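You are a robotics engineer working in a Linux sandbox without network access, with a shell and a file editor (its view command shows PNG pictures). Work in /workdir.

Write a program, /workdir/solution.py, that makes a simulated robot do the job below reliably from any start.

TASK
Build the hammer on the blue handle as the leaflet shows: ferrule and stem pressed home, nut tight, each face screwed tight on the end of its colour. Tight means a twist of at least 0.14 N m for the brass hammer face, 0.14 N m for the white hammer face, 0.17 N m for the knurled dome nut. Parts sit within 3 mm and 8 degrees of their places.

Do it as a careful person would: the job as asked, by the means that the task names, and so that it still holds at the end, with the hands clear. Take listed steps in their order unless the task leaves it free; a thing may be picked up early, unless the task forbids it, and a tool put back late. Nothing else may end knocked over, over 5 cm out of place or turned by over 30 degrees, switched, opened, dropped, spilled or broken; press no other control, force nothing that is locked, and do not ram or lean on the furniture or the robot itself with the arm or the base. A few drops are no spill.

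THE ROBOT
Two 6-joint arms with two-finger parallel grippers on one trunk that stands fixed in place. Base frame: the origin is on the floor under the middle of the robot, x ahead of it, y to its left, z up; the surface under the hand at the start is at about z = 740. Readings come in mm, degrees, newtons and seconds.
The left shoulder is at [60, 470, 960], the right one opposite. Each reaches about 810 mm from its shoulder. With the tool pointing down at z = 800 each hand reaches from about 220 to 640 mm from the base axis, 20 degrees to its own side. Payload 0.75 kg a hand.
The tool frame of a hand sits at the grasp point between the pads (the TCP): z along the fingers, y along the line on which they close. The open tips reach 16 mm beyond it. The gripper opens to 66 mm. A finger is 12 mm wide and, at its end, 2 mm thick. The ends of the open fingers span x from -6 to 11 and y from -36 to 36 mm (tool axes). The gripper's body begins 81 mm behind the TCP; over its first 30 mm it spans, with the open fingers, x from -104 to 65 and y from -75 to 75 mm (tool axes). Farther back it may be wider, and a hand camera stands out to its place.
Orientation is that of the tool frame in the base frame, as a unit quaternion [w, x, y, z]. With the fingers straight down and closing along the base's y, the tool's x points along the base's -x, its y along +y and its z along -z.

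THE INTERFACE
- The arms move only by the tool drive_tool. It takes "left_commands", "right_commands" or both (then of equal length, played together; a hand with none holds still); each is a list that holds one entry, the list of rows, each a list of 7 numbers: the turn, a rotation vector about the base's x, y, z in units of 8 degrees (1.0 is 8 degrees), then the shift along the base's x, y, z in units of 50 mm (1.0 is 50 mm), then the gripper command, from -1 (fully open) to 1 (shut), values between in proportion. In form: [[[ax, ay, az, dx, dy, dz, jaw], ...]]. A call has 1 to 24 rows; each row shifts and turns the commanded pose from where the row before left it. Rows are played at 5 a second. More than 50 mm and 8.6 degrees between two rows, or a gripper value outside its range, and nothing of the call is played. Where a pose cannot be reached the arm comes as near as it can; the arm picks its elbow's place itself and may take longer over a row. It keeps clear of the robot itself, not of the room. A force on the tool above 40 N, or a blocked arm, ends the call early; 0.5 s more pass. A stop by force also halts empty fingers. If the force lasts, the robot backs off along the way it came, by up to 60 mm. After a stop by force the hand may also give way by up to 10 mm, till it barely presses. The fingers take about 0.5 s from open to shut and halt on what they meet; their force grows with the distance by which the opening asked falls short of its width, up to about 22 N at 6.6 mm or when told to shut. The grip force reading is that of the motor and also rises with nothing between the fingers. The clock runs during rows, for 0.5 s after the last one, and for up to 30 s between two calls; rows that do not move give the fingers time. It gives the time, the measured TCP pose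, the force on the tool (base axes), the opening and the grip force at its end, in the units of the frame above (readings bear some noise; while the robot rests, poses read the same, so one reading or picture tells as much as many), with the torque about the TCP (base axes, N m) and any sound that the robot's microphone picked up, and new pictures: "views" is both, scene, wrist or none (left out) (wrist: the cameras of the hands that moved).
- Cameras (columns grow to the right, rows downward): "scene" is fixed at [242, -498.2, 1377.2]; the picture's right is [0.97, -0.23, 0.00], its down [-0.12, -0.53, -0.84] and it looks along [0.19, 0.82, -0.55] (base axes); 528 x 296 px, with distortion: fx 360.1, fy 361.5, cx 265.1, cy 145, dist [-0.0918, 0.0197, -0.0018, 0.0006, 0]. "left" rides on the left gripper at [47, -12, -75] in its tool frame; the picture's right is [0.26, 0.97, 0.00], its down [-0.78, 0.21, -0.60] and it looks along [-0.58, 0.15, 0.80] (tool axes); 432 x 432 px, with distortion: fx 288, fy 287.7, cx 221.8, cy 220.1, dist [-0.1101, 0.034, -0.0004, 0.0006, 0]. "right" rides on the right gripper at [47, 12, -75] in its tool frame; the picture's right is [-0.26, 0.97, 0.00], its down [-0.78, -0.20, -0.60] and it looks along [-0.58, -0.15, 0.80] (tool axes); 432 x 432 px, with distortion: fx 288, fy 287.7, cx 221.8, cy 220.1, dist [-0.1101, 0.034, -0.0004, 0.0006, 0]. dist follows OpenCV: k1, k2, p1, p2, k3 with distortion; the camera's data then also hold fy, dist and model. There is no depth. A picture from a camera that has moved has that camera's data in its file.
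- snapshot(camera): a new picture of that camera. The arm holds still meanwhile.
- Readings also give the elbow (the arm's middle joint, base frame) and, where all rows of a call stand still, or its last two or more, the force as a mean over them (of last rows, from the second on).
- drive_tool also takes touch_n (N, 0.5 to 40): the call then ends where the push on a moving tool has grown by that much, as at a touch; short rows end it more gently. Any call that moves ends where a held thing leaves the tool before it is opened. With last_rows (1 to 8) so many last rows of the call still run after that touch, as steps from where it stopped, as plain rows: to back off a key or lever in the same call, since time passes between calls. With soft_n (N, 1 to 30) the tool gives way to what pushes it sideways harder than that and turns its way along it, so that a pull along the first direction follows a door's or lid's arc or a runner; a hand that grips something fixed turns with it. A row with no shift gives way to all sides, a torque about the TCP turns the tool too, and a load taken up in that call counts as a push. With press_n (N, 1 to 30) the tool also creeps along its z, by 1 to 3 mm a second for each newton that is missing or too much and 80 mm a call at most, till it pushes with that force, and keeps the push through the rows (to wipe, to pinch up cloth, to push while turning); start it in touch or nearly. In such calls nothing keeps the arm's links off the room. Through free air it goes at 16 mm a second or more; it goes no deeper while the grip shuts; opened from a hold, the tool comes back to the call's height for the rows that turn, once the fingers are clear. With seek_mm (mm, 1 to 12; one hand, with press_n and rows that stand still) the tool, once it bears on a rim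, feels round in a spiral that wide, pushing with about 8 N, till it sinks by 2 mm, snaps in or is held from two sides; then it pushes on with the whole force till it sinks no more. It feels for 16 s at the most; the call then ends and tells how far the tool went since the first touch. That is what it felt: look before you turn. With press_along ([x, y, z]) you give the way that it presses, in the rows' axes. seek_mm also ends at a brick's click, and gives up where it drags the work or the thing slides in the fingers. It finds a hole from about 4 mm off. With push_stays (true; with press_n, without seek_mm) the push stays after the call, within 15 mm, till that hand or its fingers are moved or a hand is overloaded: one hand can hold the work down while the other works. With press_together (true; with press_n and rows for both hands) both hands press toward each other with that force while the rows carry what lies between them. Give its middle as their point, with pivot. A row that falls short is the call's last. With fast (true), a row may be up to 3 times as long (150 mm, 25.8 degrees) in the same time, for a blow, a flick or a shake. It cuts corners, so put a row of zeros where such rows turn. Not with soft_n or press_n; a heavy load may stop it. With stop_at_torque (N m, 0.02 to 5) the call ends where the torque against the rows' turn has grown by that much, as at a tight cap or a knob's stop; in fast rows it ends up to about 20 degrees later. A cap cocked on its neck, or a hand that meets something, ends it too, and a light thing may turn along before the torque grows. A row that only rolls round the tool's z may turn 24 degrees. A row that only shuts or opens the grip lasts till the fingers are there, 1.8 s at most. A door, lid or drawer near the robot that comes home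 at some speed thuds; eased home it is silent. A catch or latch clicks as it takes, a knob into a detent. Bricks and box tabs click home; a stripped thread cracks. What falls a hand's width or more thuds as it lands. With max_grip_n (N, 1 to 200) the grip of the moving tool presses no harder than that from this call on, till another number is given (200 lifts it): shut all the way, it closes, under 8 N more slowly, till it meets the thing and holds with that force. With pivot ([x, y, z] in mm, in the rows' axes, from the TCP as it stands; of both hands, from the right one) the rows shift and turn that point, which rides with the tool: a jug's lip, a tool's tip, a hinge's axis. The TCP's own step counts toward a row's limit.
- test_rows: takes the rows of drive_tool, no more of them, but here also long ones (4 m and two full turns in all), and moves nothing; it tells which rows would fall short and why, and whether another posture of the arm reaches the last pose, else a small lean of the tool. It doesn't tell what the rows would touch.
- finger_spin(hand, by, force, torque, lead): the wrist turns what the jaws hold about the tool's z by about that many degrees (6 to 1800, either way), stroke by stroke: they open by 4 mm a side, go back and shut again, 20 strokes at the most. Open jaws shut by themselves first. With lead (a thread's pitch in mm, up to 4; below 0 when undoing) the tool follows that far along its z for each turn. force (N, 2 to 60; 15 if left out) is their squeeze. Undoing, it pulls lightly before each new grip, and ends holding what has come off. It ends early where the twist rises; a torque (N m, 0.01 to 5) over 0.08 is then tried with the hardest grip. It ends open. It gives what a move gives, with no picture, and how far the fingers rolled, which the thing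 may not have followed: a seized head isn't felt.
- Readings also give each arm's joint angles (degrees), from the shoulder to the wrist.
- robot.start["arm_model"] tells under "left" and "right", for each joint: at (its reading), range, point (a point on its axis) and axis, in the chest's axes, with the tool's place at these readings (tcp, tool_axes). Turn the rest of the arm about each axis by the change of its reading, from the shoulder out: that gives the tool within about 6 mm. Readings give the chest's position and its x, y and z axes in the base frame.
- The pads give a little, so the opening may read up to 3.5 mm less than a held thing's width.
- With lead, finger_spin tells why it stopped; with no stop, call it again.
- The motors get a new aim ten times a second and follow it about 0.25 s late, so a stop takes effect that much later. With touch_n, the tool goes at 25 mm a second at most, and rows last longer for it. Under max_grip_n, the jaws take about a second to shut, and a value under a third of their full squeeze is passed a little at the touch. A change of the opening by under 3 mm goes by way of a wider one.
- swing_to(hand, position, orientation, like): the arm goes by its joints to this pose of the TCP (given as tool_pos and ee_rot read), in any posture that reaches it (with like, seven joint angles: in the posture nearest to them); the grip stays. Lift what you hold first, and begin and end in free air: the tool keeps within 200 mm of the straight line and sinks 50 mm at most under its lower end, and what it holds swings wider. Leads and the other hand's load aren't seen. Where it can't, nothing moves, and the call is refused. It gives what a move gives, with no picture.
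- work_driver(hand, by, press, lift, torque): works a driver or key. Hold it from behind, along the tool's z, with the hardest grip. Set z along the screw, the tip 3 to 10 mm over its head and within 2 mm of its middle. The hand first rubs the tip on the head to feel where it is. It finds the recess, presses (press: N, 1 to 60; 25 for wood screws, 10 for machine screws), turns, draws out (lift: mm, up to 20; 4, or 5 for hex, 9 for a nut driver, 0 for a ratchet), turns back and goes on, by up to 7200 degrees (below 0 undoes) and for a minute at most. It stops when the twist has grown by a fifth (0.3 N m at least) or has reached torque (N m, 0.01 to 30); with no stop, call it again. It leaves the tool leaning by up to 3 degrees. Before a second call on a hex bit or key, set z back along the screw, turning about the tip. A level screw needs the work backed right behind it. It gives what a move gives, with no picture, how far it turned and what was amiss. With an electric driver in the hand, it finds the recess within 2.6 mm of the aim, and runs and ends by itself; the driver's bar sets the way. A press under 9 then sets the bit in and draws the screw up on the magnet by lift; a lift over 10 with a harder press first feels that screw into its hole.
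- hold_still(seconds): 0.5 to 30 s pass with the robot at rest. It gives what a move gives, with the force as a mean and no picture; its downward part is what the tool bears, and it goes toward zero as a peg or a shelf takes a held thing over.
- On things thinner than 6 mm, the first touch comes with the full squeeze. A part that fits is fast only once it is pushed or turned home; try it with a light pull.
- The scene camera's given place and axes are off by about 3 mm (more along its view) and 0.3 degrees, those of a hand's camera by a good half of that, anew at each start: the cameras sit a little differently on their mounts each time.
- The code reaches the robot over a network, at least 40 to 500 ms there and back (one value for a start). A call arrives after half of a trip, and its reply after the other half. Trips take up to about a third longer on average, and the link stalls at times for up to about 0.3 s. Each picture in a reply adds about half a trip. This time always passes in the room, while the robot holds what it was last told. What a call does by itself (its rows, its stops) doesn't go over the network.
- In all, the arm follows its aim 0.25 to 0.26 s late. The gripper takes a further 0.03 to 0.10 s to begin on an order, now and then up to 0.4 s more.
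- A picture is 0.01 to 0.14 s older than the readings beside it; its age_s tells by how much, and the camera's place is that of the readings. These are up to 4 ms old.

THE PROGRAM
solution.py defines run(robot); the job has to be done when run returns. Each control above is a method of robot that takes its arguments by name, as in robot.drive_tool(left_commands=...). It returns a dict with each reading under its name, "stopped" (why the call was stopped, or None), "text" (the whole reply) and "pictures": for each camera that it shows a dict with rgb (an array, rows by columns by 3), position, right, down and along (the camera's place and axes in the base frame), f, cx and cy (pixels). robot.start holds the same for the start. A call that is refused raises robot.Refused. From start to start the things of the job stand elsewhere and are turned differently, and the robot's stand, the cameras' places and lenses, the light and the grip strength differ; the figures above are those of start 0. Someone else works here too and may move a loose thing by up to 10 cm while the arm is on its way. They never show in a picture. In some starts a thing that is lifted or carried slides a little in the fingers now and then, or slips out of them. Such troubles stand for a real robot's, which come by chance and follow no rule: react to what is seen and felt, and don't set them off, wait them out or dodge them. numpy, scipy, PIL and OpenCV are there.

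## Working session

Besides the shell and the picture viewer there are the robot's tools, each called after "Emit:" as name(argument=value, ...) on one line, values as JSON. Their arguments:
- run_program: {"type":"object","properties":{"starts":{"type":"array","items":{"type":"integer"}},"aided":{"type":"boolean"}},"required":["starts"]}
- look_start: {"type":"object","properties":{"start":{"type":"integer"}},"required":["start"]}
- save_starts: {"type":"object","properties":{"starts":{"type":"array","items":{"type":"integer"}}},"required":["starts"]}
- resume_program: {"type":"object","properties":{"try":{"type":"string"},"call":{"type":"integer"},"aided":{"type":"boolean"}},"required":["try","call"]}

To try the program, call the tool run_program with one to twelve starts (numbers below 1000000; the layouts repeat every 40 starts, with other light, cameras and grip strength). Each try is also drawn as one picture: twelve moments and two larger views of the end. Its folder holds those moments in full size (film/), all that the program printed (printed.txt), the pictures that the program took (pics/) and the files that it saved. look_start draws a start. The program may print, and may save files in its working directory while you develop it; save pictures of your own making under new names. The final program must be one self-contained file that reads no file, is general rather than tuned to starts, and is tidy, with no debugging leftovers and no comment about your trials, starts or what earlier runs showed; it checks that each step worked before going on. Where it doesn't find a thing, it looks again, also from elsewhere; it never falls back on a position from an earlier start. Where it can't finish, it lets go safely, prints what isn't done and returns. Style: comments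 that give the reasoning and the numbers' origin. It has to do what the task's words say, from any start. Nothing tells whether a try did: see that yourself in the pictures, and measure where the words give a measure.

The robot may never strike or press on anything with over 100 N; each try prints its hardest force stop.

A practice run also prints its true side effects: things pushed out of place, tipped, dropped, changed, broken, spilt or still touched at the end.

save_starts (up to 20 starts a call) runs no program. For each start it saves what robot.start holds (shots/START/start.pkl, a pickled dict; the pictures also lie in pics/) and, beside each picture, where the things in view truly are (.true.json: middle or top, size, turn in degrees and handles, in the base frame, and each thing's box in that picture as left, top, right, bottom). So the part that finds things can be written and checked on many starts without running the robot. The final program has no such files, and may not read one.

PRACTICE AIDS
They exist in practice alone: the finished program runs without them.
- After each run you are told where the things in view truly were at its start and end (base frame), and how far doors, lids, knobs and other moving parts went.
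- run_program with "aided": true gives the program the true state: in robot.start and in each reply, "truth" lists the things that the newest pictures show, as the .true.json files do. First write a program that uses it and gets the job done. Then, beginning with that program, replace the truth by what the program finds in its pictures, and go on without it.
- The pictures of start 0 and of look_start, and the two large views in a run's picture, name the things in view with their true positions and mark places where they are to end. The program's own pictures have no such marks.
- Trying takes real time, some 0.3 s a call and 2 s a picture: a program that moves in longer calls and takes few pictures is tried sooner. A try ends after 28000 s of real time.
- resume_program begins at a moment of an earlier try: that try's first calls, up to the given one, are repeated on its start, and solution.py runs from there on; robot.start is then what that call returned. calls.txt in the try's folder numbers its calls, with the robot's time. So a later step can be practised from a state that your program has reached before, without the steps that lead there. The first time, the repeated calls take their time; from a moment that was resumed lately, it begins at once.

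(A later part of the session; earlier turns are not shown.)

```bash
cd /workdir && cat src/f_parts.py src/g_cell.py src/h_finding.py
```

```text
# --------------------------------------------------------------------------------------- parts
# A grip is a part's pose in the tool frame. Its pitch is the hand's lean from the part's axis:
# 0 from above, 180 from below. With an upright grip a part can be mounted or stood down; with
# an overturned one it is handed to the other hand.

UPRIGHT, OVERTURNED = np.arange(-50, 51, 10), np.r_[-165:-89:15, 90:181:15]


def pitch_of(grip):
    return angle(grip[..., :3, 2], -Z)


class Part:
    """A part of the hammer.

    seat: its pose on the handle. ledges: how far before the seat it can catch on an edge.
    hold: the height and the width of the part where the pads meet it, and how far beyond the TCP that is.
    screw: how far before the seat its thread takes, that thread's lead, and the torque that counts as tight.
    pose: where it was last seen or left; None while that is unknown.
    """

    def __init__(self, name, shape, seat, ledges, hold, snaps=False, screw=(0, 0, 0), solids=None):
        self.name, self.shape, self.seat, self.ledges, self.snaps = name, shape, seat, ledges, snaps
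        self.thread, self.lead, self.torque = screw
        self.hold, self.width, self.depth = hold[0] * Z, hold[1], hold[2]
        self.middle = shape.length / 2 * Z
        self.solids = solids or [Solid.cylinder(shape.radius, (0, shape.length))]
        self.skin = np.concatenate([solid.skin(8) for solid in self.solids])
        self.widest = 2 * self.skin[self.skin[:, 2] > hold[0], 0].max()  # what the open fingers pass over
        self.approach = 33 + shape.length - hold[0]  # from so far off the fingertips are well clear of it
        # Round a thin part there is no room for four fingers, so the hand that takes it over grips so much higher.
        self.stagger = min(shape.length - hold[0] - 5, 22) * (self.width < 20)
        self.pose, self.mounted, self.gap = None, False, 0.0
        # For each way to grip it: the grip, and a cost for how poor it is. Rolls leave its shape as it is.
        if shape is HEAD:
            self.rolls = np.eye(4)[None]
            ways = [(self.grip(pitch) @ turn(Z, flat), 0) for pitch, flat in grid(UPRIGHT, (90, -90))]
        else:
            self.rolls = turn(Z, np.arange(0, 360, 7.5))
            ways = [(self.grip(pitch), 0) for pitch in UPRIGHT]
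            # On its side it may squirt out of the fingertips, so a deeper grip is better.
            ways += [(shift(-deeper * Z) @ self.grip(pitch) @ shift(5 * (shape is SLEEVE) * Z), 0.3 * (not deeper))
                     for pitch, deeper in grid(OVERTURNED, (0, 3))]
        if shape not in (HEAD, STEM):
            ways += [(self.rim_grip(pitch, skew), 1.5 + (skew / 10) ** 2)
                     for pitch, skew in grid((*range(-40, 41, 10), *range(150, 211, 10)), range(-14, 15, 7))]
        self.grips, self.grip_costs = map(np.array, zip(*ways))

    @property
    def place(self):
        """Its pose on the handle, where it may still be a gap away from its seat."""
        return self.seat @ shift(self.gap * Z)

    def overturned(self, at):
        return at @ shift(2 * self.middle) @ turn(Y, 180)

    def grip(self, pitch):
        """A part that is to be screwed lies near the axis of the wrist's roll, any other in the pads' middle."""
        aside = 0.8 if pitch == 0 and self.torque else Hand.PAD_X
        return shift((aside, 0, self.depth)) @ turn(Y, 180 + pitch) @ shift(-self.hold)

    def rim_grip(self, pitch, skew):
        """A makeshift to get the part out of a tight spot: the higher fingertip is 5 mm below its rim."""
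        rims = self.shape.outside[self.shape.outside[:, 0] > 0.9 * self.shape.radius, 1]
        height, depth = rims.max() - 3 if pitch < 90 else 3, Hand.TIP - 2 - self.shape.radius * np.radians(abs(skew))
        return shift((Hand.PAD_X, 0, depth)) @ turn(X, skew) @ turn(Y, 180 + pitch) @ shift(-height * Z)


def make_holds():
    """The two places where a hand steadies the hammer from the side: its handle, and the flats of its head."""
    handle = Part("handle", HANDLE, np.eye(4), [], (112, 28, 8))
    flats = Part("head", HEAD, shift(190.7 * Z), [], (12, 28, Hand.TIP))
    for hold, rolls in ((handle, handle.rolls), (flats, turn(Z, [90, -90]))):
        hold.mounted, hold.approach = True, 70
        hold.grips = np.concatenate([hold.grip(side * pitch) @ rolls for side, pitch in grid((1, -1), range(70, 101, 10))])
    return handle, flats


def make_parts():
    """The parts in the leaflet's order. Each seat is the top of what comes before."""
    stem = [Solid.cylinder(7, (0, 30)), Solid.cylinder(13.5, (30, 33)), Solid.cylinder(5, (33, 104))]
    head = [Solid.box((-14, 14), (-25, 25), (0, 26)), Solid.box((-4, 4), (-32, 32), (9, 17))]
    white_end, brass_end = shift(190.7 * Z) @ [WHITE_END, BRASS_END]
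    return [Part("ferrule", FERRULE, shift(141.5 * Z), [12], (7, 27.9, 13.6), snaps=True),
            Part("stem", STEM, shift(123.6 * Z), [30], (43, 9.8, 11), snaps=True, solids=stem),
            Part("sleeve", SLEEVE, shift(156.7 * Z), [71, 57], (20, 17, 9)),
            Part("head", HEAD, shift(190.7 * Z), [37, 23], (14, 28, 8.5), solids=head),
            Part("nut", NUT, shift(216.7 * Z), [10.6], (6, 23.7, 12.5), screw=(8, 1.25, 0.17)),
            Part("brass face", BRASS_FACE, brass_end, [7.8], (8.7, 28, 10.5), screw=(4.6, 1.25, 0.14)),
            Part("white face", WHITE_FACE, white_end, [7.5], (8.7, 28, 10.5), screw=(4, 1.0, 0.14))]
# ---------------------------------------------------------------------------------------- cell

class Cell:
    """The robot, and all that is known of what stands round it."""
    # Upper arm upright, forearm level and turned a little inward, hand down: high and out of the way.
    PARK = {"left": (-15, 0, 85, 0, 80, 0), "right": (15, 0, 85, 0, 80, 0)}

    def __init__(self, robot):
        self.robot, self.reply, self.sounds = robot, robot.start, []
        self.parts, self.lids, self.random = make_parts(), [], np.random.default_rng(0)
        self.views = []  # the pictures from above that still show things as they lie
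        self.handle, self.flats = make_holds()
        self.hammer = np.eye(4)  # its pose: it can spin and lean in its block
        self.leaflet = Leaflet.stood(LIP[0][1] + 10)  # as near as it can be, till it is seen
        self.bench = find_bench(View(robot.start["pictures"]["scene"]), 740).pose
        chest = np.array(robot.start["chest position"])
        self.arms = [Arm(self, name, shift(chest + robot.start["arm_model"][name]["point"][1]))
                     for name in ("left", "right")]

    def call(self, control, **arguments):
        try:
            reply = getattr(self.robot, control)(**arguments)
        except self.robot.Refused as refusal:
            raise Trouble(f"{control} was refused: {refusal}") from refusal
        self.reply = {**self.reply, **reply}
        self.sounds += re.findall("[a-z]+", str(reply.get("heard") or ""))
        return reply

    @property
    def missing(self):
        return [part for part in self.parts if part.pose is None and not part.mounted and not self.holder_of(part)]

    def holder_of(self, part):
        return next((arm for arm in self.arms if arm.held is part), None)

    def forget(self, part):
        part.pose, part.mounted, part.gap, self.views = None, False, 0.0, []

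    def loose_solids(self, but=()):
        but = [*but, *[arm.held for arm in self.arms]]
        return [solid.moved(part.pose) for part in self.parts for solid in part.solids
                if part.pose is not None and not part.mounted and part not in but]

    def hammer_solids(self, before=None):
        """The hammer as it stands, or as it will stand when that part's turn comes."""
        parts = self.parts[:self.parts.index(before)] if before else [part for part in self.parts if part.mounted]
        solids = [Bench.handle, Bench.neck] + [solid.moved(part.place) for part in parts for solid in part.solids]
        return [solid.moved(self.hammer) for solid in solids]

    def surroundings(self, but=(), sink=0.0):
        """All but the hammer and the arms. Fingertips may come nearer to the floors by the sink."""
        deck = Solid.box((-300, 190), (-650, 650), (700, 838)).moved(inv(self.bench))  # carries the arms
        floors = [floor.moved(shift(-sink * Z)) for floor in Bench.floors + self.lids]
        return [deck, Leaflet.solid.moved(self.leaflet), *floors, *Bench.fixtures, *self.loose_solids(but)]

    def solids(self):
        return self.surroundings() + self.hammer_solids()

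    def height(self, points):
        """The level of what is under these points."""
        level = np.full(points.shape[:-1], TABLE_Z)
        for solid in Bench.floors + self.lids + [Bench.lip, Bench.block, Bench.holder]:
            top = solid.corners[:, 2].max()
            level = np.where(solid.distance(points * (1, 1, 0) + (top - 0.1) * Z) < 0, np.maximum(level, top), level)
        return level

    def screens(self):
        """What can hide a loose part."""
        return [Bench.board.moved(shift(-2 * Z)), Bench.lip, Bench.block, Bench.holder, *self.hammer_solids()]

    def park(self, arm):
        if sweep(arm.joints, self.PARK[arm.name]) > 30:
            arm.travel(self.PARK[arm.name])
# ------------------------------------------------------------------------------------- finding

SURE, FAIR = 0.76, 0.6  # scores of a match: wrong parts stay below 0.7, and mostly below 0.6


def floor_points(cell, spacing):
    """Where a loose part can lie: between the table's edge, the leaflet, the bottles and the cloths."""
    points = grid(np.arange(-180, 200, spacing), np.arange(-340, 320, spacing), [0])
    points[:, 2] = cell.height(points)
    return points[gaps(points + 10 * Z, [Leaflet.solid.moved(cell.leaflet), Bench.handle, *Bench.fixtures], 20) > 5]


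def heading(azimuth, elevation):
    return (turn(Z, azimuth) @ turn(Y, -np.asarray(elevation)))[..., :3, 0]


def viewpoints(arm, cameras):
    """The postures for those of the camera poses that the arm can take up well clear of everything."""
    postures = arm.calibration.joints(cameras.reshape(-1, 4, 4) @ inv(arm.mount))
    postures = postures[leeway(postures) > 3]
    if len(postures):
        postures = postures[arm.clearance(postures, arm.cell.solids() + arm.other.solids(), WIDE_OPEN) >= Arm.TRAVEL_GAP]
    return postures


def calibrate(arm):
    """Looks at the bench from four postures that differ in every joint, so that the joints' errors come apart."""
    side = 1 if arm.name == "left" else -1
    for x, y, distance, elevation, azimuth, roll in ((-20, 90, 400, 75, 130, 0), (-20, 60, 350, 60, 150, 60),
                                                     (-30, 0, 380, 70, 100, -60), (-40, 130, 300, 88, 100, 100)):
        outward = heading(side * azimuth + np.array([-20, 0, 20]), elevation)
        cameras = frame((x, side * y, 0) + distance * outward, -outward)[:, None] @ turn(Z, np.arange(0, 360, 20))
        postures = viewpoints(arm, cameras)
        if len(postures):
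            arm.travel(postures[abs(postures[:, 5] - roll).argmin()])
            arm.snapshot()
    arm.find_mount(arm.views)
    for view in arm.views:
        arm.sight_bench(view)
    arm.cell.views += arm.views


def go_to_look(arm, targets, distance, elevations, worth):
    """Points the camera at one of the targets from where the picture is worth most, set against the way there."""
    cell, random, trial = arm.cell, arm.cell.random, copy(arm.views[-1])
    cell.park(arm.other)
    trial.fingers, trial.screens = arm.fingers_in_view(WIDE_OPEN), cell.screens()

    def gain(posture):
        trial.pose = arm.calibration.tool(posture) @ arm.mount
        return worth(trial) / (3000 + sweep(posture, arm.joints))

    outward = heading(random.uniform(0, 360, 600), random.uniform(*elevations, 600))
    cameras = frame(random.choice(targets, 600) + distance * outward, -outward) @ turn(Z, random.uniform(0, 360, 600))
    arm.travel(max(viewpoints(arm, cameras), key=gain, default=cell.PARK[arm.name]))
    if arm.jaw > -1 and not arm.held:
        arm.open(WIDE_OPEN)


def look_round(arm):
    """Takes three pictures of the places that have been seen least."""
    cell = arm.cell
    points = floor_points(cell, 20) + 6 * Z
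    for _ in range(3):
        wanted = 0.5 ** np.sum([view.sees(points, cell.screens()) for view in cell.views], axis=0)
        go_to_look(arm, points, 290, (60, 90),
                   lambda view: np.sum(wanted * view.sees(points) / norm(points - view.eye, axis=1) ** 3))
        cell.views.append(arm.look())


def look_closely(cell, spot):
    """Takes three pictures of the spot from nearby, each from another side."""
    arm, sides = min(cell.arms, key=lambda arm: norm(arm.calibration.shoulder[:3, 3] - spot)), [-Z]
    for _ in range(3):
        go_to_look(arm, [spot], 180, (50, 85), lambda view: view.sees(spot + circle(20, 0, 12)[0]).mean()
                   * min(angle(view.eye - spot, np.array(sides)).min(), 45))
        cell.views.append(arm.look())
        sides.append(cell.views[-1].eye - spot)


def find_leaflet(cell):
    poses = [Leaflet.stood(155, yaw) for yaw in range(-6, 7, 2)]
    offsets = grid(range(-30, 60, 2), range(-40, 41, 3), [0])
    start = peaks(scan(Leaflet, poses, offsets, cell.views), poses, offsets, 1)[0]
    fit = Fit(Leaflet, start, cell.views, spread((3, 5, 3), (0.5, 0.5, 2)), (4, 3, 2))
    if fit.support > 0.6:
        cell.leaflet = fit.pose


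def roundness(view, points, radii=(10, 12.5, 15)):
    """How much of a ring of edges, of one of those radii, the picture shows round each point."""
    pixels, sizes, edges = view.project(points), np.outer(radii, view.focal[0] / apply(inv(view.pose), points)[:, 2]), []
    for a in np.radians(np.arange(0, 360, 22.5)):
        across = cv2.GaussianBlur(view.contours @ np.float32([np.cos(2 * a), np.sin(2 * a)]), (0, 0), 0.7).clip(0) ** 2
        u, v = np.rint(pixels + sizes[..., None] * (np.cos(a), np.sin(a))).clip(0, view.size - 1).astype(int).T
        edges.append(cv2.dilate(across, np.ones((3, 3)))[v, u].max(axis=1))
    return np.mean(edges, axis=0)


def glint(view, points):
    """How clear a narrow white highlight is at each point: bare steel has one, however it lies."""
    narrow = cv2.morphologyEx(view.rgb.min(axis=2), cv2.MORPH_TOPHAT, np.ones((7, 7)))
    u, v = np.rint(view.project(points)).astype(int).T
    return cv2.dilate(narrow, np.ones((5, 5)))[v, u].clip(0, 80)


def likely_spots(cell, cue, count):
    """The free places where the pictures agree best on that cue."""
    points = (floor_points(cell, 3) + np.outer((7, 12, 17, 25, 33), Z)[:, None]).reshape(-1, 3)
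    points = points[gaps(points, cell.screens() + cell.loose_solids() + cell.lids, 10) > 4]
    totals, counts = np.zeros((2, len(points)))
    for view in cell.views:
        seen = view.sees(points, cell.screens())
        totals[seen] += cue(view, points[seen])
        counts += seen
    scores = totals / (counts + 0.5)
    for _ in range(count):
        spot = points[scores.argmax()]
        scores[norm((points - spot)[:, :2], axis=1) < 20] = 0
        if gaps(spot, cell.loose_solids(), 10) > 4:
            yield spot


def views_of(cell, spot):
    """The nearest pictures that show the spot."""
    views = sorted((copy(view) for view in cell.views), key=lambda view: norm(view.eye - spot))
    for view in views:
        view.screens = [solid for solid in view.screens + cell.screens() if solid.hides(view.eye, spot, 70)]
    return [view for view in views if view.sees(spot[None])[0]][:6]


def warmth(views, points):
    """The log of red over blue at those points: below 0.6 for white, black and steel, above it for brass and copper."""
    return np.median([sample(view.channels[REDDER], view.project(points)[None]) for view in views])


def attitudes(shape):
    """The ways it can be turned, about 20 degrees apart, in one group for each tilt."""
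    if shape is HEAD:
        return [turn(Z, np.arange(-90, 90, 15)) @ turn(Y, tilt) for tilt in (0, 90)]
    counts = {tilt: int(16 * np.sin(np.radians(tilt))) + 1 for tilt in np.linspace(0, 180, 9)}
    return [turn(Z, 360 * np.arange(count) / count) @ turn(Y, tilt) for tilt, count in counts.items()]


def best_of_scan(views, shape, poses, offsets):
    return peaks(scan(shape, poses, offsets, views[:5], 1.2), poses, offsets, 1)[0]


def guesses(cell, part, spot, views):
    """Rough poses in which the part could lie at the spot."""
    steps, best = np.arange(-6, 7, 2), partial(best_of_scan, views)
    if part.shape is STEM:  # too long for coarse turns: first a piece of its shank, then the place along that
        shank = best(SHANK, shift(spot) @ np.concatenate(attitudes(SHANK)[:5]) @ shift(-15 * Z), grid(*[steps[1:-1]] * 3))
        shank = Fit(SHANK, shank, views, spread(3, 10), (4, 3, 2), shank @ shift(15 * Z)).pose
        slides = np.outer(np.arange(-80, 11, 1.5), shank[:3, 2])
        return [best(STEM, [shank], slides), best(STEM, [shank @ shift(30 * Z) @ turn(X, 180)], -slides),
                best(STEM, [shift([*spot[:2], cell.height(spot)])], grid(steps, steps, [0]))]
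    floors = cell.height(spot + circle(16, 0, 12)[0])  # at a step it may rest on either level or between them
    offsets = grid(steps, steps, np.arange(floors.min(), min(floors.max(), spot[2]) + 1, 2))
    groups = [shift(spot * (1, 1, 0)) @ poses @ shift(-part.middle) for poses in attitudes(part.shape)]
    return [best(part.shape, shift(-np.outer(apply(poses, part.skin)[..., 2].min(axis=1), Z)) @ poses, offsets)
            for poses in groups]


def unrest(cell, part, at):
    """By how many mm the part in that pose is sunk into something, or would have to tip till it bears on something."""
    points = apply(at, np.concatenate([solid.skin(2.5) for solid in part.solids]))
    room = gaps(points, cell.surroundings([part]) + cell.hammer_solids(), 6)
    sides = (points - apply(at, part.middle)) @ circle(1, 0, 8)[0].T > -3
    return max(-room.min(), *[room[side].min() for side in sides.T])


def bore_evidence(part, at, views):
    """From -1 to 1: whether the end with the thread shows a dark hole and the other end shows none."""
    votes = [0]
    for view, (height, sign) in itertools.product(views, ((0, 1), (part.shape.length, -1))):
        if sign * unit(apply(inv(at), view.eye))[2] < -0.25:
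            rings = view.project(apply(at, np.r_[circle(1.5, height, 12)[0], circle(7.5, height, 12)[0]]))
            hole, rim = np.median(sample(view.channels[BRIGHTER], rings.reshape(2, 12, 2)), axis=(1, 2))
            votes.append(sign * np.clip((rim - hole) / 0.2 - 1, -1, 1))
    return np.mean(votes)


def recognise(cell, part, spot, views, hunches=()):
    """How well the part explains what is at the spot (0.6 to 1 if it is that part), and its pose there."""
    def judged(start):
        fit = Fit(part.shape, start, views, spread(2, 12), (4, 3, 2, 2), start @ shift(part.middle))
        score = fit.support - 0.05 * max(unrest(cell, part, fit.pose) - 1.5, 0) - 0.12 * max(3 - len(views), 0)
        score -= 1.5 * max(0.2 - scan(part.shape, [fit.pose], np.zeros((1, 3)), views).max(), 0)  # mere clutter
        if part.torque:
            score += 0.1 * bore_evidence(part, fit.pose, views) - 0.05
        if part.shape is HEAD:
            white, brass = (warmth(views, apply(fit.pose @ end, circle(11, -2, 16)[0])) for end in (WHITE_END, BRASS_END))
            score -= 0.2 * (white > brass)
        tint = warmth(views, apply(fit.pose, circle(part.width / 2 - 1.8, part.hold[2], 16)[0])) - 0.6
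        return score - max((-tint if part.shape in (FERRULE, SLEEVE, BRASS_FACE) else tint) - 0.05, 0), fit.pose

    if not views:
        return 0.0, shift(spot)
    best = max(map(judged, [*guesses(cell, part, spot, views), *hunches]), key=itemgetter(0))
    # A fit can catch on the edges of a highlight, so a fair one is searched round, either way up.
    nods, offsets = turn(grid((-5, 0, 5), (-5, 0, 5), [0])), grid(*[np.linspace(-4, 4, 7)] * 3)
    for flips in [turn(X, [0, 180])] * 2:
        if 0.2 < best[0] < SURE:
            around = best[1] @ shift(part.middle) @ nods @ flips[:, None] @ shift(-part.middle)
            best = max(best, *[judged(best_of_scan(views, part.shape, poses, offsets)) for poses in around], key=itemgetter(0))
    return best


def find_parts(cell):
    """Looks through the pictures for the missing parts. A doubtful match counts only after a closer look."""
    def is_open(part, at):
        return part in cell.missing and gaps(apply(at, part.middle), cell.loose_solids(), 10) > 4

    def accept(matches, least):
        matches.sort(key=itemgetter(0), reverse=True)
        for score, at, part in matches:
            if score > least and is_open(part, at):
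                either_way = part.shape in (FERRULE, HEAD)  # pictures do not tell their two ends apart
                part.pose = part.overturned(at) if either_way and at[2, 2] < 0 else at

    far, near = [], []
    for cue in (roundness, glint):
        for spot in likely_spots(cell, cue, 16):
            views = views_of(cell, spot)
            far += [(*recognise(cell, part, spot, views), part) for part in cell.missing
                    if cue is roundness or part.shape is STEM]
            accept(far, SURE)
    for score, at, part in far:
        if score > 0.38 and is_open(part, at) and sum(match[2] is part for match in near) < 3:
            spot = apply(at, part.middle)
            look_closely(cell, spot)
            near.append((*recognise(cell, part, spot, views_of(cell, spot)[:4], [at]), part))
            accept(near, (SURE + FAIR) / 2)
    accept(near, FAIR)


def find_lids(cell):
    for spot in likely_spots(cell, partial(roundness, radii=[LID.radius]), 4):
        fit = Fit(LID, shift([*spot[:2], TABLE_Z]), views_of(cell, spot) or cell.views, spread((4, 4, 0.5), 0.5), (6, 4, 2))
        if fit.support > 0.48 and gaps(fit.pose[:3, 3], cell.lids + [Bench.board], 30) > 20:
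            cell.lids.append(Solid.cylinder(LID.radius + 0.5, (TABLE_Z, TABLE_Z + LID.length), *fit.pose[:2, 3]))


def locate(cell, part):
    """Finds what is missing in new pictures, and keeps looking from elsewhere if this part is among it."""
    for count in range(3):
        if part in cell.missing or cell.missing and not count:
            for arm in cell.arms:
                look_round(arm)
            find_parts(cell)
    if part in cell.missing:
        raise Trouble(f"the {part.name} is nowhere to be seen")


def still_there(cell, part, view):
    """Corrects the part's place by the picture. Tells whether it and its neighbours lie as they were thought to."""
    before, missing, view = apply(part.pose, part.middle), cell.missing, copy(view)
    screens = view.screens + cell.screens()
    for other in cell.parts:
        if other.pose is not None and not other.mounted:
            view.screens = screens + cell.loose_solids([other])
            fit = search_near(other.shape, other.pose, [view], spread((2.5, 2.5, 0.3), (0.5, 0.5, 3)),
                              shift(apply(other.pose, other.middle)))
            if fit.count > 50 and fit.support < (0.42 if other is part else 0.25):
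                cell.forget(other)
            elif other is part:
                part.pose = fit.pose
    return cell.missing == missing and norm(apply(part.pose, part.middle) - before) < 4


def survey(cell):
    """Calibrates both arms and finds what lies about."""
    for arm in cell.arms[::-1]:
        arm.aim(arm.joints + arm.lead.mean(axis=0))
        cell.park(arm)
    for arm in cell.arms[::-1]:
        cell.park(arm.other)
        calibrate(arm)
        find_leaflet(cell)
        look_round(arm)
        if len(arm.calibration.sightings) < 4:
            raise Trouble(f"the {arm.name} camera does not make out the bench")
    find_lids(cell)
    find_parts(cell)
```

```bash
cd /workdir && cat src/i_handling.py src/l_job.py
```

```text
# ------------------------------------------------------------------------------------ handling

PUT_DOWN_COST, HAND_OVER_COST = 3.0, 4.0
HOVER = 22  # the gap from which a part is brought to the hammer
LIFT = 45  # clears the lip, the block and the parts that lie low
SINK = 9  # so much nearer than to other things the fingertips may come to the floor

Grasp = namedtuple("Grasp", "cost arm grip opening")


def turner(cell, part):
    """The arm that screws the part on: the one that its end faces, or the nearer one if it faces up."""
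    end = apply(cell.hammer @ part.seat, 400 * Z)
    return min(cell.arms, key=lambda arm: norm(arm.calibration.shoulder[:3, 3] - end))


def best_seat(arm, part, grip):
    """The cost of mounting the part with this grip, and the part's pose on the hammer that suits best."""
    seats, pitch = arm.cell.hammer @ part.seat @ part.rolls[::2], pitch_of(grip)
    if pitch > (56 if not part.torque else 35 if part.shape is NUT else 9) or part.torque and arm is not turner(arm.cell, part):
        return np.inf, None
    home = seats @ inv(grip)
    way = np.array([seats @ shift((part.ledges[0] + HOVER) * Z) @ inv(grip), home, home @ shift(-part.approach * Z)])
    costs = arm.awkwardness(way, arm.cell.surroundings([part]), part.width + 12) + (pitch / 24) ** 2
    if part.torque:  # the wrist should have its whole roll ahead of it
        costs += (arm.calibration.joints(home)[:, 5] + 180) / 200
    return costs.min(), seats[costs.argmin()]


def later_costs(cell, part):
    """For each arm and each of the part's grips: the cost of mounting it at once, and by the best detour."""
    direct = {arm: np.array([best_seat(arm, part, grip)[0] if cost == 0 else np.inf
                             for grip, cost in zip(part.grips, part.grip_costs)]) for arm in cell.arms}
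    pitches, regrasp = pitch_of(part.grips), PUT_DOWN_COST + np.min([*direct.values()])
    return direct, {arm: np.where(pitches < 60, regrasp + (pitches / 50) ** 2,
                                  HAND_OVER_COST + min(direct[arm.other][pitches.argmin()], regrasp)) for arm in cell.arms}


def best_grasp(cell, part, pose, later, solids, every=1):
    """The best way to take the part from that pose, given what each arm's grips cost later on."""
    best = Grasp(np.inf, None, None, None)
    for these, margin, arm in itertools.product((part.grip_costs < 1, part.grip_costs >= 1), (9, 6, 4, 2.5), later):
        costs = later[arm] + part.grip_costs + risk(margin)
        these = these & (costs < best.cost)
        grips = (part.grips[these, None] @ part.rolls[::every]).reshape(-1, 4, 4)
        tools = pose @ inv(grips)
        lean = angle(tools[:, :3, 2], -Z)
        costs = np.repeat(costs[these], len(part.rolls[::every])) + (lean / 60) ** 2
        tips = apply(tools, grid((-1.2, 8.6), (-part.width / 2, part.width / 2), [Hand.TIP]))
        hopeful = (costs < best.cost) & (lean < 62) & np.all(tips[..., 2] > cell.height(tips) + 0.3, axis=-1)
        if hopeful.any():
            tools, opening = tools[hopeful], part.widest + 2 * margin
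            way = np.array([tools @ shift(-back * Z) for back in (part.approach, 18, 0)] + [shift(LIFT * Z) @ tools])
            costs = costs[hopeful] + arm.awkwardness(way, solids, opening)
            if costs.min() < best.cost:
                best = Grasp(costs.min(), arm, grips[hopeful][costs.argmin()], opening)
    return best


def plan_grasp(cell, part, hammer, at_once=True, but=()):
    direct, detour = later_costs(cell, part)
    later = {arm: np.minimum(direct[arm], detour[arm]) if at_once else detour[arm] for arm in cell.arms}
    return best_grasp(cell, part, part.pose, later, cell.surroundings([part, *but], SINK) + hammer)


def take(arm, part, tool):
    """Comes on along the fingers to that pose and shuts them on the part."""
    start, opening, tip = arm.tool, arm.opening, Hand.TIP * Z
    clear = tool @ shift((22 - part.approach) * Z)
    arm.glide(clear)
    arm.settle(tip, clear @ shift(tip), np.clip((opening - part.widest) / 6, 1, 2.5), 4)
    arm.glide(tool @ shift(-2 * Z), 5, free=False)
    if norm(arm.place(tip, tool)[0] - tip) < 9:
        arm.settle(tip, tool @ shift(tip), 1.0, 1.0)
    miss = norm(arm.place(tip, tool)[0] - tip)
    if miss < 5:
        arm.open(0)
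        if part.width - 4 < arm.opening < part.widest + 4:
            arm.held, arm.grip = part, inv(arm.tool) @ part.pose
            arm.grip[1, 3] = (inv(tool) @ part.pose)[1, 3]  # the fingers draw it to their middle
            return
    found = f"stopped {miss:.0f} mm short of" if miss >= 5 else f"shut to {arm.opening:.0f} mm on"
    if not part.mounted:
        arm.cell.forget(part)
    arm.open(opening)
    arm.glide(start)
    raise Trouble(f"the {arm.name} hand {found} the {part.name}")


def pick(cell, part, at_once=True):
    """Lifts the part from where it lies, after a last look from just above it."""
    for arm in cell.arms:
        if arm.held:
            put_down(arm)
    for _ in range(4):
        locate(cell, part)
        _, arm, grip, opening = plan_grasp(cell, part, cell.hammer_solids(), at_once)
        if arm is None:
            cell.forget(part)
            raise Trouble(f"neither hand can get at the {part.name}")
        cell.park(arm.other)
        arm.open(opening)
        arm.travel(part.pose @ inv(grip) @ shift(-part.approach * Z))
        if still_there(cell, part, arm.look()):
            take(arm, part, part.pose @ inv(grip))
            arm.glide(shift(LIFT * Z) @ arm.tool)
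            arm.sight_load()
            return arm
    raise Trouble(f"the {part.name} is never where it was seen")


def put_down(arm):
    """Sets the part on the board, upright if the grip allows, where it can be taken well when its turn comes."""
    cell, part = arm.cell, arm.held
    solids, direct = cell.surroundings([part], SINK) + cell.hammer_solids(part), later_costs(cell, part)[0]
    places = grid(np.arange(BOARD[0][0] + 30, LIP[0][0], 20), np.arange(BOARD[1][0] + 30, BOARD[1][1] - 29, 20), [0])
    places = places[gaps(places + 8 * Z, Bench.fixtures + cell.loose_solids(), 60) > 45]
    attitude = turn(X, 180) @ arm.grip  # under a hand that points straight down
    axis = Z if pitch_of(arm.grip) < 65 else -Z if pitch_of(arm.grip) > 130 else attitude[:3, 2] * (1, 1, 0)
    attitude = frame(0 * Z, axis, np.cross(attitude[:3, 1], axis) + attitude[:3, 0]) @ shift(-part.middle)
    attitude = shift(-apply(attitude, part.skin)[:, 2].min() * Z) @ attitude
    poses = (shift(places)[:, None] @ turn(Z, np.arange(0, 360, 30)) @ attitude).reshape(-1, 4, 4)
    tools = poses @ inv(arm.grip)
    way = np.array([shift(LIFT * Z) @ tools, tools, tools @ shift(-part.approach * Z)])
    costs = arm.awkwardness(way, solids, part.widest + 14)
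    some = cell.random.permutation(np.flatnonzero(costs < costs.min() + 1))[:120]
    totals = [costs[k] + best_grasp(cell, part, poses[k], direct, solids, 4).cost for k in some]
    if not np.isfinite(min(totals, default=np.inf)):
        raise Trouble(f"there is no place to stand the {part.name}")
    place = poses[some[np.argmin(totals)]]
    cell.park(arm.other)
    arm.travel(shift(LIFT * Z) @ place @ inv(arm.grip))
    arm.sight_load()
    arm.glide(shift(5 * Z) @ place @ inv(arm.grip))
    arm.advance(arm.grip[:3, 3], shift(place[:3, 3]), -3)
    arm.release()
    part.pose = place


def hand_over(giver):
    """The other hand takes the part from above, with its fingers between those of the giver."""
    cell, taker, part = giver.cell, giver.other, giver.held
    grips = part.grip(0) @ shift(-part.stagger * Z) @ part.rolls
    meetings, hands = giver.grip @ inv(grips), [Hand.at(round(opening)) for opening in (part.width, part.widest + 14)]
    room = np.min([gaps(apply(at, a.skin[0]), b.solids, 10).min(axis=1)
                   for a, b, at in itertools.product(hands, hands, (meetings, inv(meetings)))], axis=0)
    grip = grips[np.argmax(room - abs(meetings[:, 1, 1]))]
    middle = apply(inv(cell.bench), cell.random.uniform((280, -80, 820), (480, 80, 1100), (6000, 3)))
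    poses = pose(Rotation.random(len(middle), cell.random).as_matrix(), middle)
    gives, takes, back = poses @ inv(giver.grip), poses @ inv(grip), shift(-part.approach * Z)
    costs = (giver.awkwardness(np.array([gives, gives @ back]), cell.solids(), WIDE_OPEN) + middle[:, 2] / 200
             + taker.awkwardness(np.array([takes @ back, takes]), cell.solids(), WIDE_OPEN))  # low, in case it falls
    for k in costs.argsort()[:min(50, np.isfinite(costs).sum())]:
        if taker.clearance(taker.calibration.joints(takes[k]), giver.solids(giver.calibration.joints(gives[k]))[-2:]) > 20:
            break
    else:
        raise Trouble(f"the hands cannot meet to pass the {part.name}")
    giver.travel(gives[k])
    giver.sight_load()
    part.pose = giver.tool @ giver.grip
    taker.open(part.widest + 18)
    taker.travel(part.pose @ inv(grip) @ back)
    view = taker.look()
    view.screens = [solid.moved(giver.tool) for solid in Hand.at(round(giver.opening)).fingers]
    fit = search_near(part.shape, part.pose, [view], spread(2, 1.5))
    if fit.support > 0.5:
        part.pose = fit.pose
    take(taker, part, part.pose @ inv(grip))
    giver.release()
    cell.park(giver)
    taker.sight_load()


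def bars_the_way(cell, other, part):
    if other.pose is None or part.pose is None or cell.holder_of(part) or norm((other.pose - part.pose)[:3, 3]) > 80:
        return False
    with_it, without = (plan_grasp(cell, part, cell.hammer_solids(), but=but).cost for but in ([], [other]))
    return with_it > without + 4 * PUT_DOWN_COST


def fetch(cell, part):
    """Gives the arm that holds the part, once one holds it so that it can be mounted."""
    for other in cell.parts:
        if other is not part and not other.mounted and bars_the_way(cell, other, part):
            move_aside(cell, other)
    for _ in range(8):
        arm = cell.holder_of(part) or pick(cell, part)
        if pitch_of(arm.grip) > 65:
            hand_over(arm)
        elif best_seat(arm, part, arm.grip)[0] < np.min([*later_costs(cell, part)[0].values()]) + PUT_DOWN_COST + 2:
            return arm
        else:
            put_down(arm)
    raise Trouble(f"no hand gets a good grip on the {part.name}")


def move_aside(cell, part):
    arm = cell.holder_of(part) or pick(cell, part, at_once=False)
    if pitch_of(arm.grip) > 65:
        hand_over(arm)
    put_down(cell.holder_of(part))


def lay_ready(cell, part):
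    """Moves a part now if the growing hammer would bar the way to it."""
    if cell.holder_of(part) or part.pose is not None and (
            plan_grasp(cell, part, cell.hammer_solids(part)).cost
            > plan_grasp(cell, part, cell.hammer_solids(), at_once=False).cost + 1):
        move_aside(cell, part)
# ------------------------------------------------------------------------------------- the job

def recover(cell):
    """Gets both hands clear of the hammer after trouble. A hand that still has a loose part keeps it."""
    for arm in sorted(cell.arms, key=lambda arm: arm.held not in cell.parts):  # the steadying hand lets go last
        part = arm.held
        if part and part.mounted:
            arm.release()
        elif part:
            seat = cell.hammer @ part.seat
            foot = arm.place(arm.grip[:3, 3], seat)[0]
            way_out = part.ledges[0] + HOVER - foot[2] if norm(foot[:2]) < 12 and foot[2] > -10 else 0
            if arm.has_lost_hold:
                cell.forget(part)
                part.mounted = way_out > 0  # it may have dropped into place, so the hammer is looked at first
                arm.release()
            elif way_out > 0:
                arm.glide(shift(way_out * seat[:3, 2]) @ arm.tool)


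def persist(step, cell, *arguments, tries=9):
    """Does a step, and takes it up again from how things then stand if it runs into trouble. Tells whether it worked."""
    for _ in range(tries):
        try:
            recover(cell)
            step(cell, *arguments)
            return True
        except Trouble as trouble:
            print(f"Trouble: {trouble}")
    return False


def clear_away(cell, arm):
    """Leaves the hand empty and out of the way."""
    if arm.held:
        put_down(arm)
    cell.park(arm)


def run(robot):
    cell = Cell(robot)
    undone = list(cell.parts)
    if persist(survey, cell):
        for part in cell.parts[1:]:
            persist(lay_ready, cell, part, tries=3)
        for part in cell.parts:
            if persist(screw_on if part.torque else slide_on, cell, part):
                undone.remove(part)
            elif not (part.torque and part.mounted):  # the screwed parts do not rest on one another
                break
    for arm in cell.arms:
        persist(clear_away, cell, arm, tries=3)
    print(f"Not done: {', '.join(part.name for part in undone)}." if undone else "The hammer is built.")
```

```bash
cd /workdir && cat src/j_mounting.py src/k_screwing.py
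```

```text
# ------------------------------------------------------------------------------------ mounting

HOME = 2.0  # the 3 mm that the task allows, less the error of a picture


def sight_hammer(arm, but=None):
    """Sees how the hammer leans and how far it has spun in its block. Gives the picture."""
    cell, view = arm.cell, copy(arm.look())
    view.screens = view.screens + [solid.moved(arm.tool) for solid in arm.load]
    members = [(part.shape, part.place) for part in (cell.handle, *cell.parts)
               if part.mounted and (part is not but or part.shape is HEAD)]  # the head alone shows the spin
    poses = cell.hammer @ turn(Z, np.arange(-40, 41, 5) if HEAD in dict(members) else [0])
    offsets = grid(np.arange(-12, 12.1, 0.8), np.arange(-12, 12.1, 0.8), [0])
    starts = [cell.hammer, *peaks(scan(Group(members[-2:]), poses, offsets, [view]), poses, offsets, 4)]
    # Left alone it stands upright in its hole; a hand can lean it, about a point halfway up that hole.
    lean = 2 if arm.other.held and arm.other.held.mounted else 0.2
    fit = max((Fit(Group(members), turn(Z, untwist(start)[5]), [view], spread(0.4, (lean, lean, 10)),
                   (4, 3, 2, 2), shift(20 * Z), first=start) for start in starts),
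              key=lambda fit: fit.support - 0.003 * abs(untwist(inv(cell.hammer) @ fit.pose)[5]))
    if fit.support > 0.35:
        cell.hammer = fit.pose
    view.fit = fit
    return view


def sight_gap(cell, part, view, gaps_tried):
    """How far the part is seen to be from its seat, and how well: 0.5 or more, and at most 0.4 if it is not there."""
    seat = cell.hammer @ part.seat
    poses = seat @ shift(np.outer(gaps_tried, Z))
    starts = [cell.hammer @ part.place, *peaks(scan(part.shape, poses, np.zeros((1, 3)), [view]), poses, np.zeros((1, 3)), 3)]
    fits = [Fit(part.shape, start, [view], spread((0.3, 0.3, 3), 0.5), (4, 3, 2, 2)) for start in starts]
    # The leaflet's print behind the hammer has edges everywhere, so their direction has to count too.
    scores = [(fit.support / 2 + scan(part.shape, [fit.pose], grid(*[(-0.5, 0, 0.5)] * 3), [view]).max())
              * min(fit.count / 60, 1) for fit in fits]
    return (inv(seat) @ fits[np.argmax(scores)].pose)[2, 3], max(scores)


def is_home(cell, part):
    """Measures the part's gap from the side. A picture that does not show it home is backed by two more."""
    seat, sightings, sides = cell.hammer @ part.seat, [], [-Z]
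    spot = apply(seat, part.middle)
    arm = min(cell.arms, key=lambda arm: norm(arm.tool[:3, 3] - spot))
    for _ in range(3):
        go_to_look(arm, [spot], 170, (0, 70), lambda view: np.sin(np.radians(angle(view.eye - spot, seat[:3, 2]))) ** 2
                   * min(angle(view.eye - spot, np.array(sides)).min(), 30))
        view = sight_hammer(arm, part)
        sides.append(view.eye - spot)
        gap, support = sight_gap(cell, part, view, np.arange(-2, part.ledges[0] + 4, 0.7))
        if support > 0.45:
            sightings.append(gap)
            part.gap = max(np.median(sightings), 0)
            if part.gap < HOME:
                return True
    if not sightings:
        cell.forget(part)
        raise Trouble(f"the {part.name} is not seen on the hammer")
    return False


def seat_for(arm, part, grip):
    cost, seat = best_seat(arm, part, grip)
    if not np.isfinite(cost):
        raise Trouble(f"the {part.name} cannot be put on as it lies in the {arm.name} hand")
    return seat


def bring(arm):
    """Takes the part in the hand to just before the hammer. Gives its pose on the seat."""
    cell, part = arm.cell, arm.held
    seat = inv(cell.hammer) @ seat_for(arm, part, arm.grip)
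    arm.travel(cell.hammer @ seat @ shift((part.ledges[0] + HOVER) * Z) @ inv(arm.grip))
    arm.sight_load()
    sight_hammer(arm)
    seat = cell.hammer @ seat
    arm.glide(seat @ shift((part.ledges[0] + 5) * Z) @ inv(arm.grip), 5)
    arm.settle(arm.grip[:3, 3], seat @ shift((part.ledges[0] + 5) * Z), 0.8, 3.5)
    return seat


def pass_ledge(arm, seat, ledge):
    """Pecks at an edge, ever wider round the aim, till the part has sunk past it."""
    foot = arm.grip[:3, 3]
    if arm.level(foot, seat) > ledge + 8:
        arm.glide(seat @ shift((ledge + 3) * Z) @ inv(arm.grip), 5, free=False)
    for count in range(16):
        before = arm.level(foot, seat)
        arm.advance(foot, seat, min(before, ledge + 1) - 7)  # about 5 N if it catches
        if arm.level(foot, seat) < ledge - 5:
            return
        if arm.level(foot, seat) > before - 1.2:
            arm.peck(foot, seat @ shift([*arm.cell.random.normal(0, min(0.15 * count, 1.4), 2), 0]), 11)
    raise Trouble(f"the {arm.held.name} does not go on")


def is_fast(cell):
    """Whether all press fits so far hold: each snaps as it takes, and pops if it comes loose again."""
    return cell.sounds.count("snap") - cell.sounds.count("pop") >= sum(part.snaps and part.mounted for part in cell.parts)


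def press_home(arm, point, seat):
    """Presses ever harder till the fits have snapped. Parts slide in the fingers from about 15 N on."""
    for newtons in (5, 9, 13):
        if not is_fast(arm.cell):
            arm.push(point, seat, newtons)
    arm.push(point, seat, 0)


def lower(arm, seat):
    """Takes the part in the hand down onto its seat, and lets go of it there."""
    part, foot = arm.held, arm.grip[:3, 3]
    for ledge in part.ledges:
        if arm.level(foot, seat) > ledge - 5:
            pass_ledge(arm, seat, ledge)
    part.mounted = True
    if arm.level(foot, seat) > 9:
        arm.glide(seat @ shift(3 * Z) @ inv(arm.grip), 5, free=False)
    arm.advance(foot, seat, -4)
    press_home(arm, foot, seat)
    part.gap = 0.0
    if part.shape is FERRULE and not is_fast(arm.cell):
        # Its two ends look nearly alike, but it takes hold only with the right one first.
        part.mounted, arm.grip = False, part.overturned(arm.grip)
        raise Trouble("the ferrule does not snap, so it is turned over")
    arm.release()


def retake(cell, part):
    """Grips a part again that is on the hammer but not home. Gives the arm and the part's pose on the seat."""
    costs = later_costs(cell, part)[0]
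    arm = min(costs, key=lambda arm: costs[arm].min())
    grip = part.grips[costs[arm].argmin()]
    seat = inv(cell.hammer) @ seat_for(arm, part, grip)
    cell.park(arm.other)
    arm.travel(cell.hammer @ seat @ shift(part.gap * Z) @ inv(grip) @ shift(-part.approach * Z))
    arm.open(part.widest + 14)
    sight_hammer(arm)
    part.pose = cell.hammer @ seat @ shift(part.gap * Z)
    take(arm, part, part.pose @ inv(grip))
    return arm, cell.hammer @ seat


def slide_on(cell, part):
    """Puts the part on, and presses it again till it is seen to be home and, if it is a press fit, heard to be fast."""
    if not part.mounted:
        arm = fetch(cell, part)
        cell.park(arm.other)
        lower(arm, bring(arm))
    elif not is_home(cell, part) or not is_fast(cell):
        lower(*retake(cell, part))
    if not is_home(cell, part) or not is_fast(cell):
        raise Trouble(f"the {part.name} is {part.gap:.1f} mm from its seat, {'fast' if is_fast(cell) else 'with no snap'}")
# ------------------------------------------------------------------------------------ screwing
# The handle spins freely in its block, so one hand steadies the hammer while the other turns.

FULL_ROLL = 160
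# Fingers that slip round a part which is home walk off it within some 100 degrees.
SHORT_ROLL = 35


def spin_posture(arm, part):
    """The posture with the wrist's axis through the part, and its lean: as much as the arm's reach calls for."""
    place = arm.cell.hammer @ part.place
    point, axis, leans = apply(place, part.hold), place[:3, 2], np.arange(0, 25, 0.5)
    hinge = unit(np.cross(axis, arm.calibration.shoulder[:3, 3] - point))
    tools = shift(point) @ turn(hinge, leans) @ frame(0 * Z, -axis) @ shift(-part.depth * Z)
    postures = arm.calibration.joints(tools @ twist(arm.calibration.error[12:])) * (1, 1, 1, 1, 1, 0)
    # With the elbow straighter than this, the scatter of its aim grows to several millimetres of height.
    first = np.argmax((leeway(postures) > 0) & (postures[:, 2] > 36))
    return postures[first], leans[first]


def steady(arm, hold, part):
    """Takes hold of the hammer, clear of the room that the other hand sweeps as it turns the part."""
    cell, opening = arm.cell, hold.width + 24
    if arm.held is hold:
        return
    if not arm.other.held:
        cell.park(arm.other)
    work = arm.other.calibration.tool(spin_posture(arm.other, part)[0])
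    room = [Solid.cylinder(*size).moved(work) for size in ((55, (-70, -5)), (85, (-92, -68)), (118, (-170, -92)))]
    tools = cell.hammer @ hold.seat @ inv(hold.grips)
    costs = arm.awkwardness(np.array([tools @ shift(-back * Z) for back in (hold.approach, 30, 0)]),
                            cell.surroundings() + room, opening)
    if not np.isfinite(costs.min()):
        raise Trouble(f"the {arm.name} hand cannot get at the {hold.name}")
    arm.travel(tools[costs.argmin()] @ shift(-hold.approach * Z))
    arm.open(opening)
    sight_hammer(arm)
    # Fingers that shut on the flats a little askew bring the head back in line with the arms.
    hold.pose = cell.hammer @ turn(Z, -untwist(cell.hammer)[5].clip(-10, 10)) @ hold.seat
    take(arm, hold, hold.pose @ inv(hold.grips[costs.argmin()]))
    cell.hammer = hold.pose @ inv(hold.seat)


def first_turn(arm, seat):
    """Turns the part about its own axis as far as the arm can: by the wrist alone, unless the hand leans."""
    if pitch_of(arm.grip) < 9:
        arm.roll(FULL_ROLL - arm.command[5])
    else:
        postures = arm.calibration.joints(seat @ turn(Z, -np.arange(0, 200, 5)) @ inv(seat) @ arm.tool)
        arm.follow(postures[np.cumprod(leeway(postures) > -2) > 0], free=False)


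def start_thread(arm):
    """Sets the part on the plain tip of its thread and turns it, till a light pull no longer takes it off."""
    cell, part = arm.cell, arm.held
    for count in range(8):
        seat = bring(arm) @ shift([*cell.random.normal(0, min(0.4 * count, 1.2), 2), 0])
        foot, start = arm.grip[:3, 3], arm.joints[5]
        arm.advance(foot, seat, part.ledges[0] - 5)
        for _ in range(3):
            if arm.level(foot, seat) > part.ledges[0] - 1:
                arm.peck(foot, seat, 8)
        arm.push(foot, seat, 2.5)
        first_turn(arm, seat)
        part.gap = part.thread - part.lead * (arm.joints[5] - start) / 360
        # The steadying hand yields too, so the pull is judged by the distance between the hands.
        before = apply(inv(arm.other.tool) @ arm.tool, foot)
        arm.advance(foot, seat, part.thread + 10)
        if norm(apply(inv(arm.other.tool) @ arm.tool, foot) - before) < 3:
            arm.push(foot, seat, 0)
            part.mounted = True
            return
        arm.glide(seat @ shift((part.ledges[0] + HOVER) * Z) @ inv(seat) @ arm.tool)
    raise Trouble(f"the {part.name} does not take on its thread")


def regrip(arm, part, roll, aside, idle=None):
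    """Lets go of the part, rolls the wrist back to that angle, and grips it again where it is seen.

    To the list idle it adds what the torque reads while the wrist rolls forward with nothing in the hand.
    """
    cell, tips, level = arm.cell, np.array([aside, 0, Hand.TIP]), max(part.gap + 3, 4.5)
    clear = 12 if part.shape is NUT else level  # round the nut, the fingertips pass over the head
    posture = np.r_[spin_posture(arm, part)[0][:5], roll]
    if arm.held is part:
        arm.open(part.width + 14)
        arm.settle(Hand.TIP * Z, cell.hammer @ part.seat @ shift(clear * Z), 3, 3)
        arm.roll(roll - arm.command[5])
    else:
        arm.travel(arm.calibration.tool(posture) @ shift(-part.approach * Z))
        arm.open(part.width + 14)
        sight_hammer(arm)
        arm.held, posture = part, np.r_[spin_posture(arm, part)[0][:5], roll]
    tool = arm.calibration.tool(posture)
    if angle(tool[:3, 2], arm.tool[:3, 2]) > 2.5 or norm(tool[:3, 3] - arm.tool[:3, 3]) > 20:
        arm.glide(tool @ shift((part.gap - clear) * Z), 5)
    for _ in range(0 if idle is None or len(idle) > 5 else 3):
        arm.roll(4, rest=0)
        idle.append(arm.resistance)
    sight_hammer(arm)
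    arm.settle(tips, cell.hammer @ part.seat @ shift(level * Z), 1.2, 1.5)
    arm.open(0)
    if abs(arm.opening - part.width) > 4:
        raise Trouble(f"the {arm.name} hand shut to {arm.opening:.0f} mm on the {part.name}")


def run_down(arm, nut):
    """Turns the nut till it clamps the head. The stem then creeps round in the handle, and the head shows it."""
    cell, closed = arm.cell, 0
    for _ in range(60):
        # A hand that leans rides up and down on the nut as it rolls, which also calls for short strokes.
        reach = SHORT_ROLL if nut.gap < 1.5 else 45 if spin_posture(arm, nut)[1] > 7 else FULL_ROLL
        before = cell.hammer
        regrip(arm, nut, -reach, 1.5)
        nut.gap = (nut.gap + sight_gap(cell, nut, arm.views[-1], np.arange(-2, 10, 0.7))[0]) / 2
        closed += nut.gap < 0.6
        if closed > 6 or closed > 1 and untwist(inv(before) @ cell.hammer)[5] < -3:
            return
        try:
            arm.roll(2 * reach)
        except Stopped:
            if nut.gap < 1.8:
                return
        nut.gap = max(nut.gap - nut.lead * reach / 180, 0)
    raise Trouble("the nut does not come down")


def square_up(arm, nut):
    """Spins the whole hammer by its nut till the head lies across the board, where both hands can get at it."""
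    for _ in range(6):
        yaw = untwist(arm.cell.hammer)[5].clip(-2 * SHORT_ROLL, 2 * SHORT_ROLL)
        if abs(yaw) < 10:
            break
        if arm.other.held:
            arm.other.release()
        regrip(arm, nut, -yaw / 2, 1.5)
        arm.roll(yaw)
        arm.cell.hammer = arm.cell.hammer @ turn(Z, -yaw)
        sight_hammer(arm)


def tighten(arm, part, grips):
    """Turns the part in small steps while it feels the torque. Tells whether the part has proved tight."""
    reach = SHORT_ROLL if part.shape is NUT else FULL_ROLL
    idle, peaks = [], []
    for _ in range(grips):
        step, slow_steps, peak = 4, 8 * (part.gap < 0.5 or any(np.array(peaks[-1:]) > 1)), 0.0
        regrip(arm, part, -reach, 2.0, idle)
        while arm.command[5] + step < reach + 5 and peak < 2 * part.torque and (slow_steps or peak < part.torque):
            try:
                arm.roll(step, rest=0)
            except Stopped:
                break
            part.gap = max(part.gap - part.lead * step / 360, 0)
            torque = arm.resistance - np.percentile(idle, 70)
            # Once the part is home the torque grows by 0.01 N m a degree, till the fingers slip near 0.3 N m.
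            slow_steps = 7 if torque >= part.torque > peak else max(slow_steps - 1, 0)
            step, peak = 4 if slow_steps else 18, max(peak, torque)
        peaks.append(peak / part.torque)
        # The thread's own friction is in the reading too, so the measure has to be passed well and repeatedly.
        if any(len(peaks) >= times and min(peaks[-times:]) >= factor for times, factor in ((2, 1.9), (3, 1.5), (5, 1.15))):
            return True
    return False


def screw_on(cell, part):
    """Screws the part on till it is felt to be tight and seen to be home."""
    is_nut, arm = part.shape is NUT, turner(cell, part)
    if part.mounted:
        is_home(cell, part)
    else:
        fetch(cell, part)
        cell.park(arm.other)
        arm.travel(seat_for(arm, part, arm.grip) @ shift((part.ledges[0] + HOVER) * Z) @ inv(arm.grip))
        steady(arm.other, cell.handle if is_nut else cell.flats, part)
        start_thread(arm)
    if is_nut:
        steady(arm.other, cell.handle, part)
        run_down(arm, part)
        square_up(arm, part)
        arm.release()
    steady(arm.other, cell.flats, part)
    tight = tighten(arm, part, 7 if is_nut else 14)
    if is_nut and not is_fast(cell):
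        press_home(arm, Hand.TIP * Z, cell.hammer)
    arm.release()
    cell.park(arm.other)
    if not is_home(cell, part) or not tight:
        raise Trouble(f"the {part.name} is {part.gap:.1f} mm from its seat and {'feels' if tight else 'does not feel'} tight")
```

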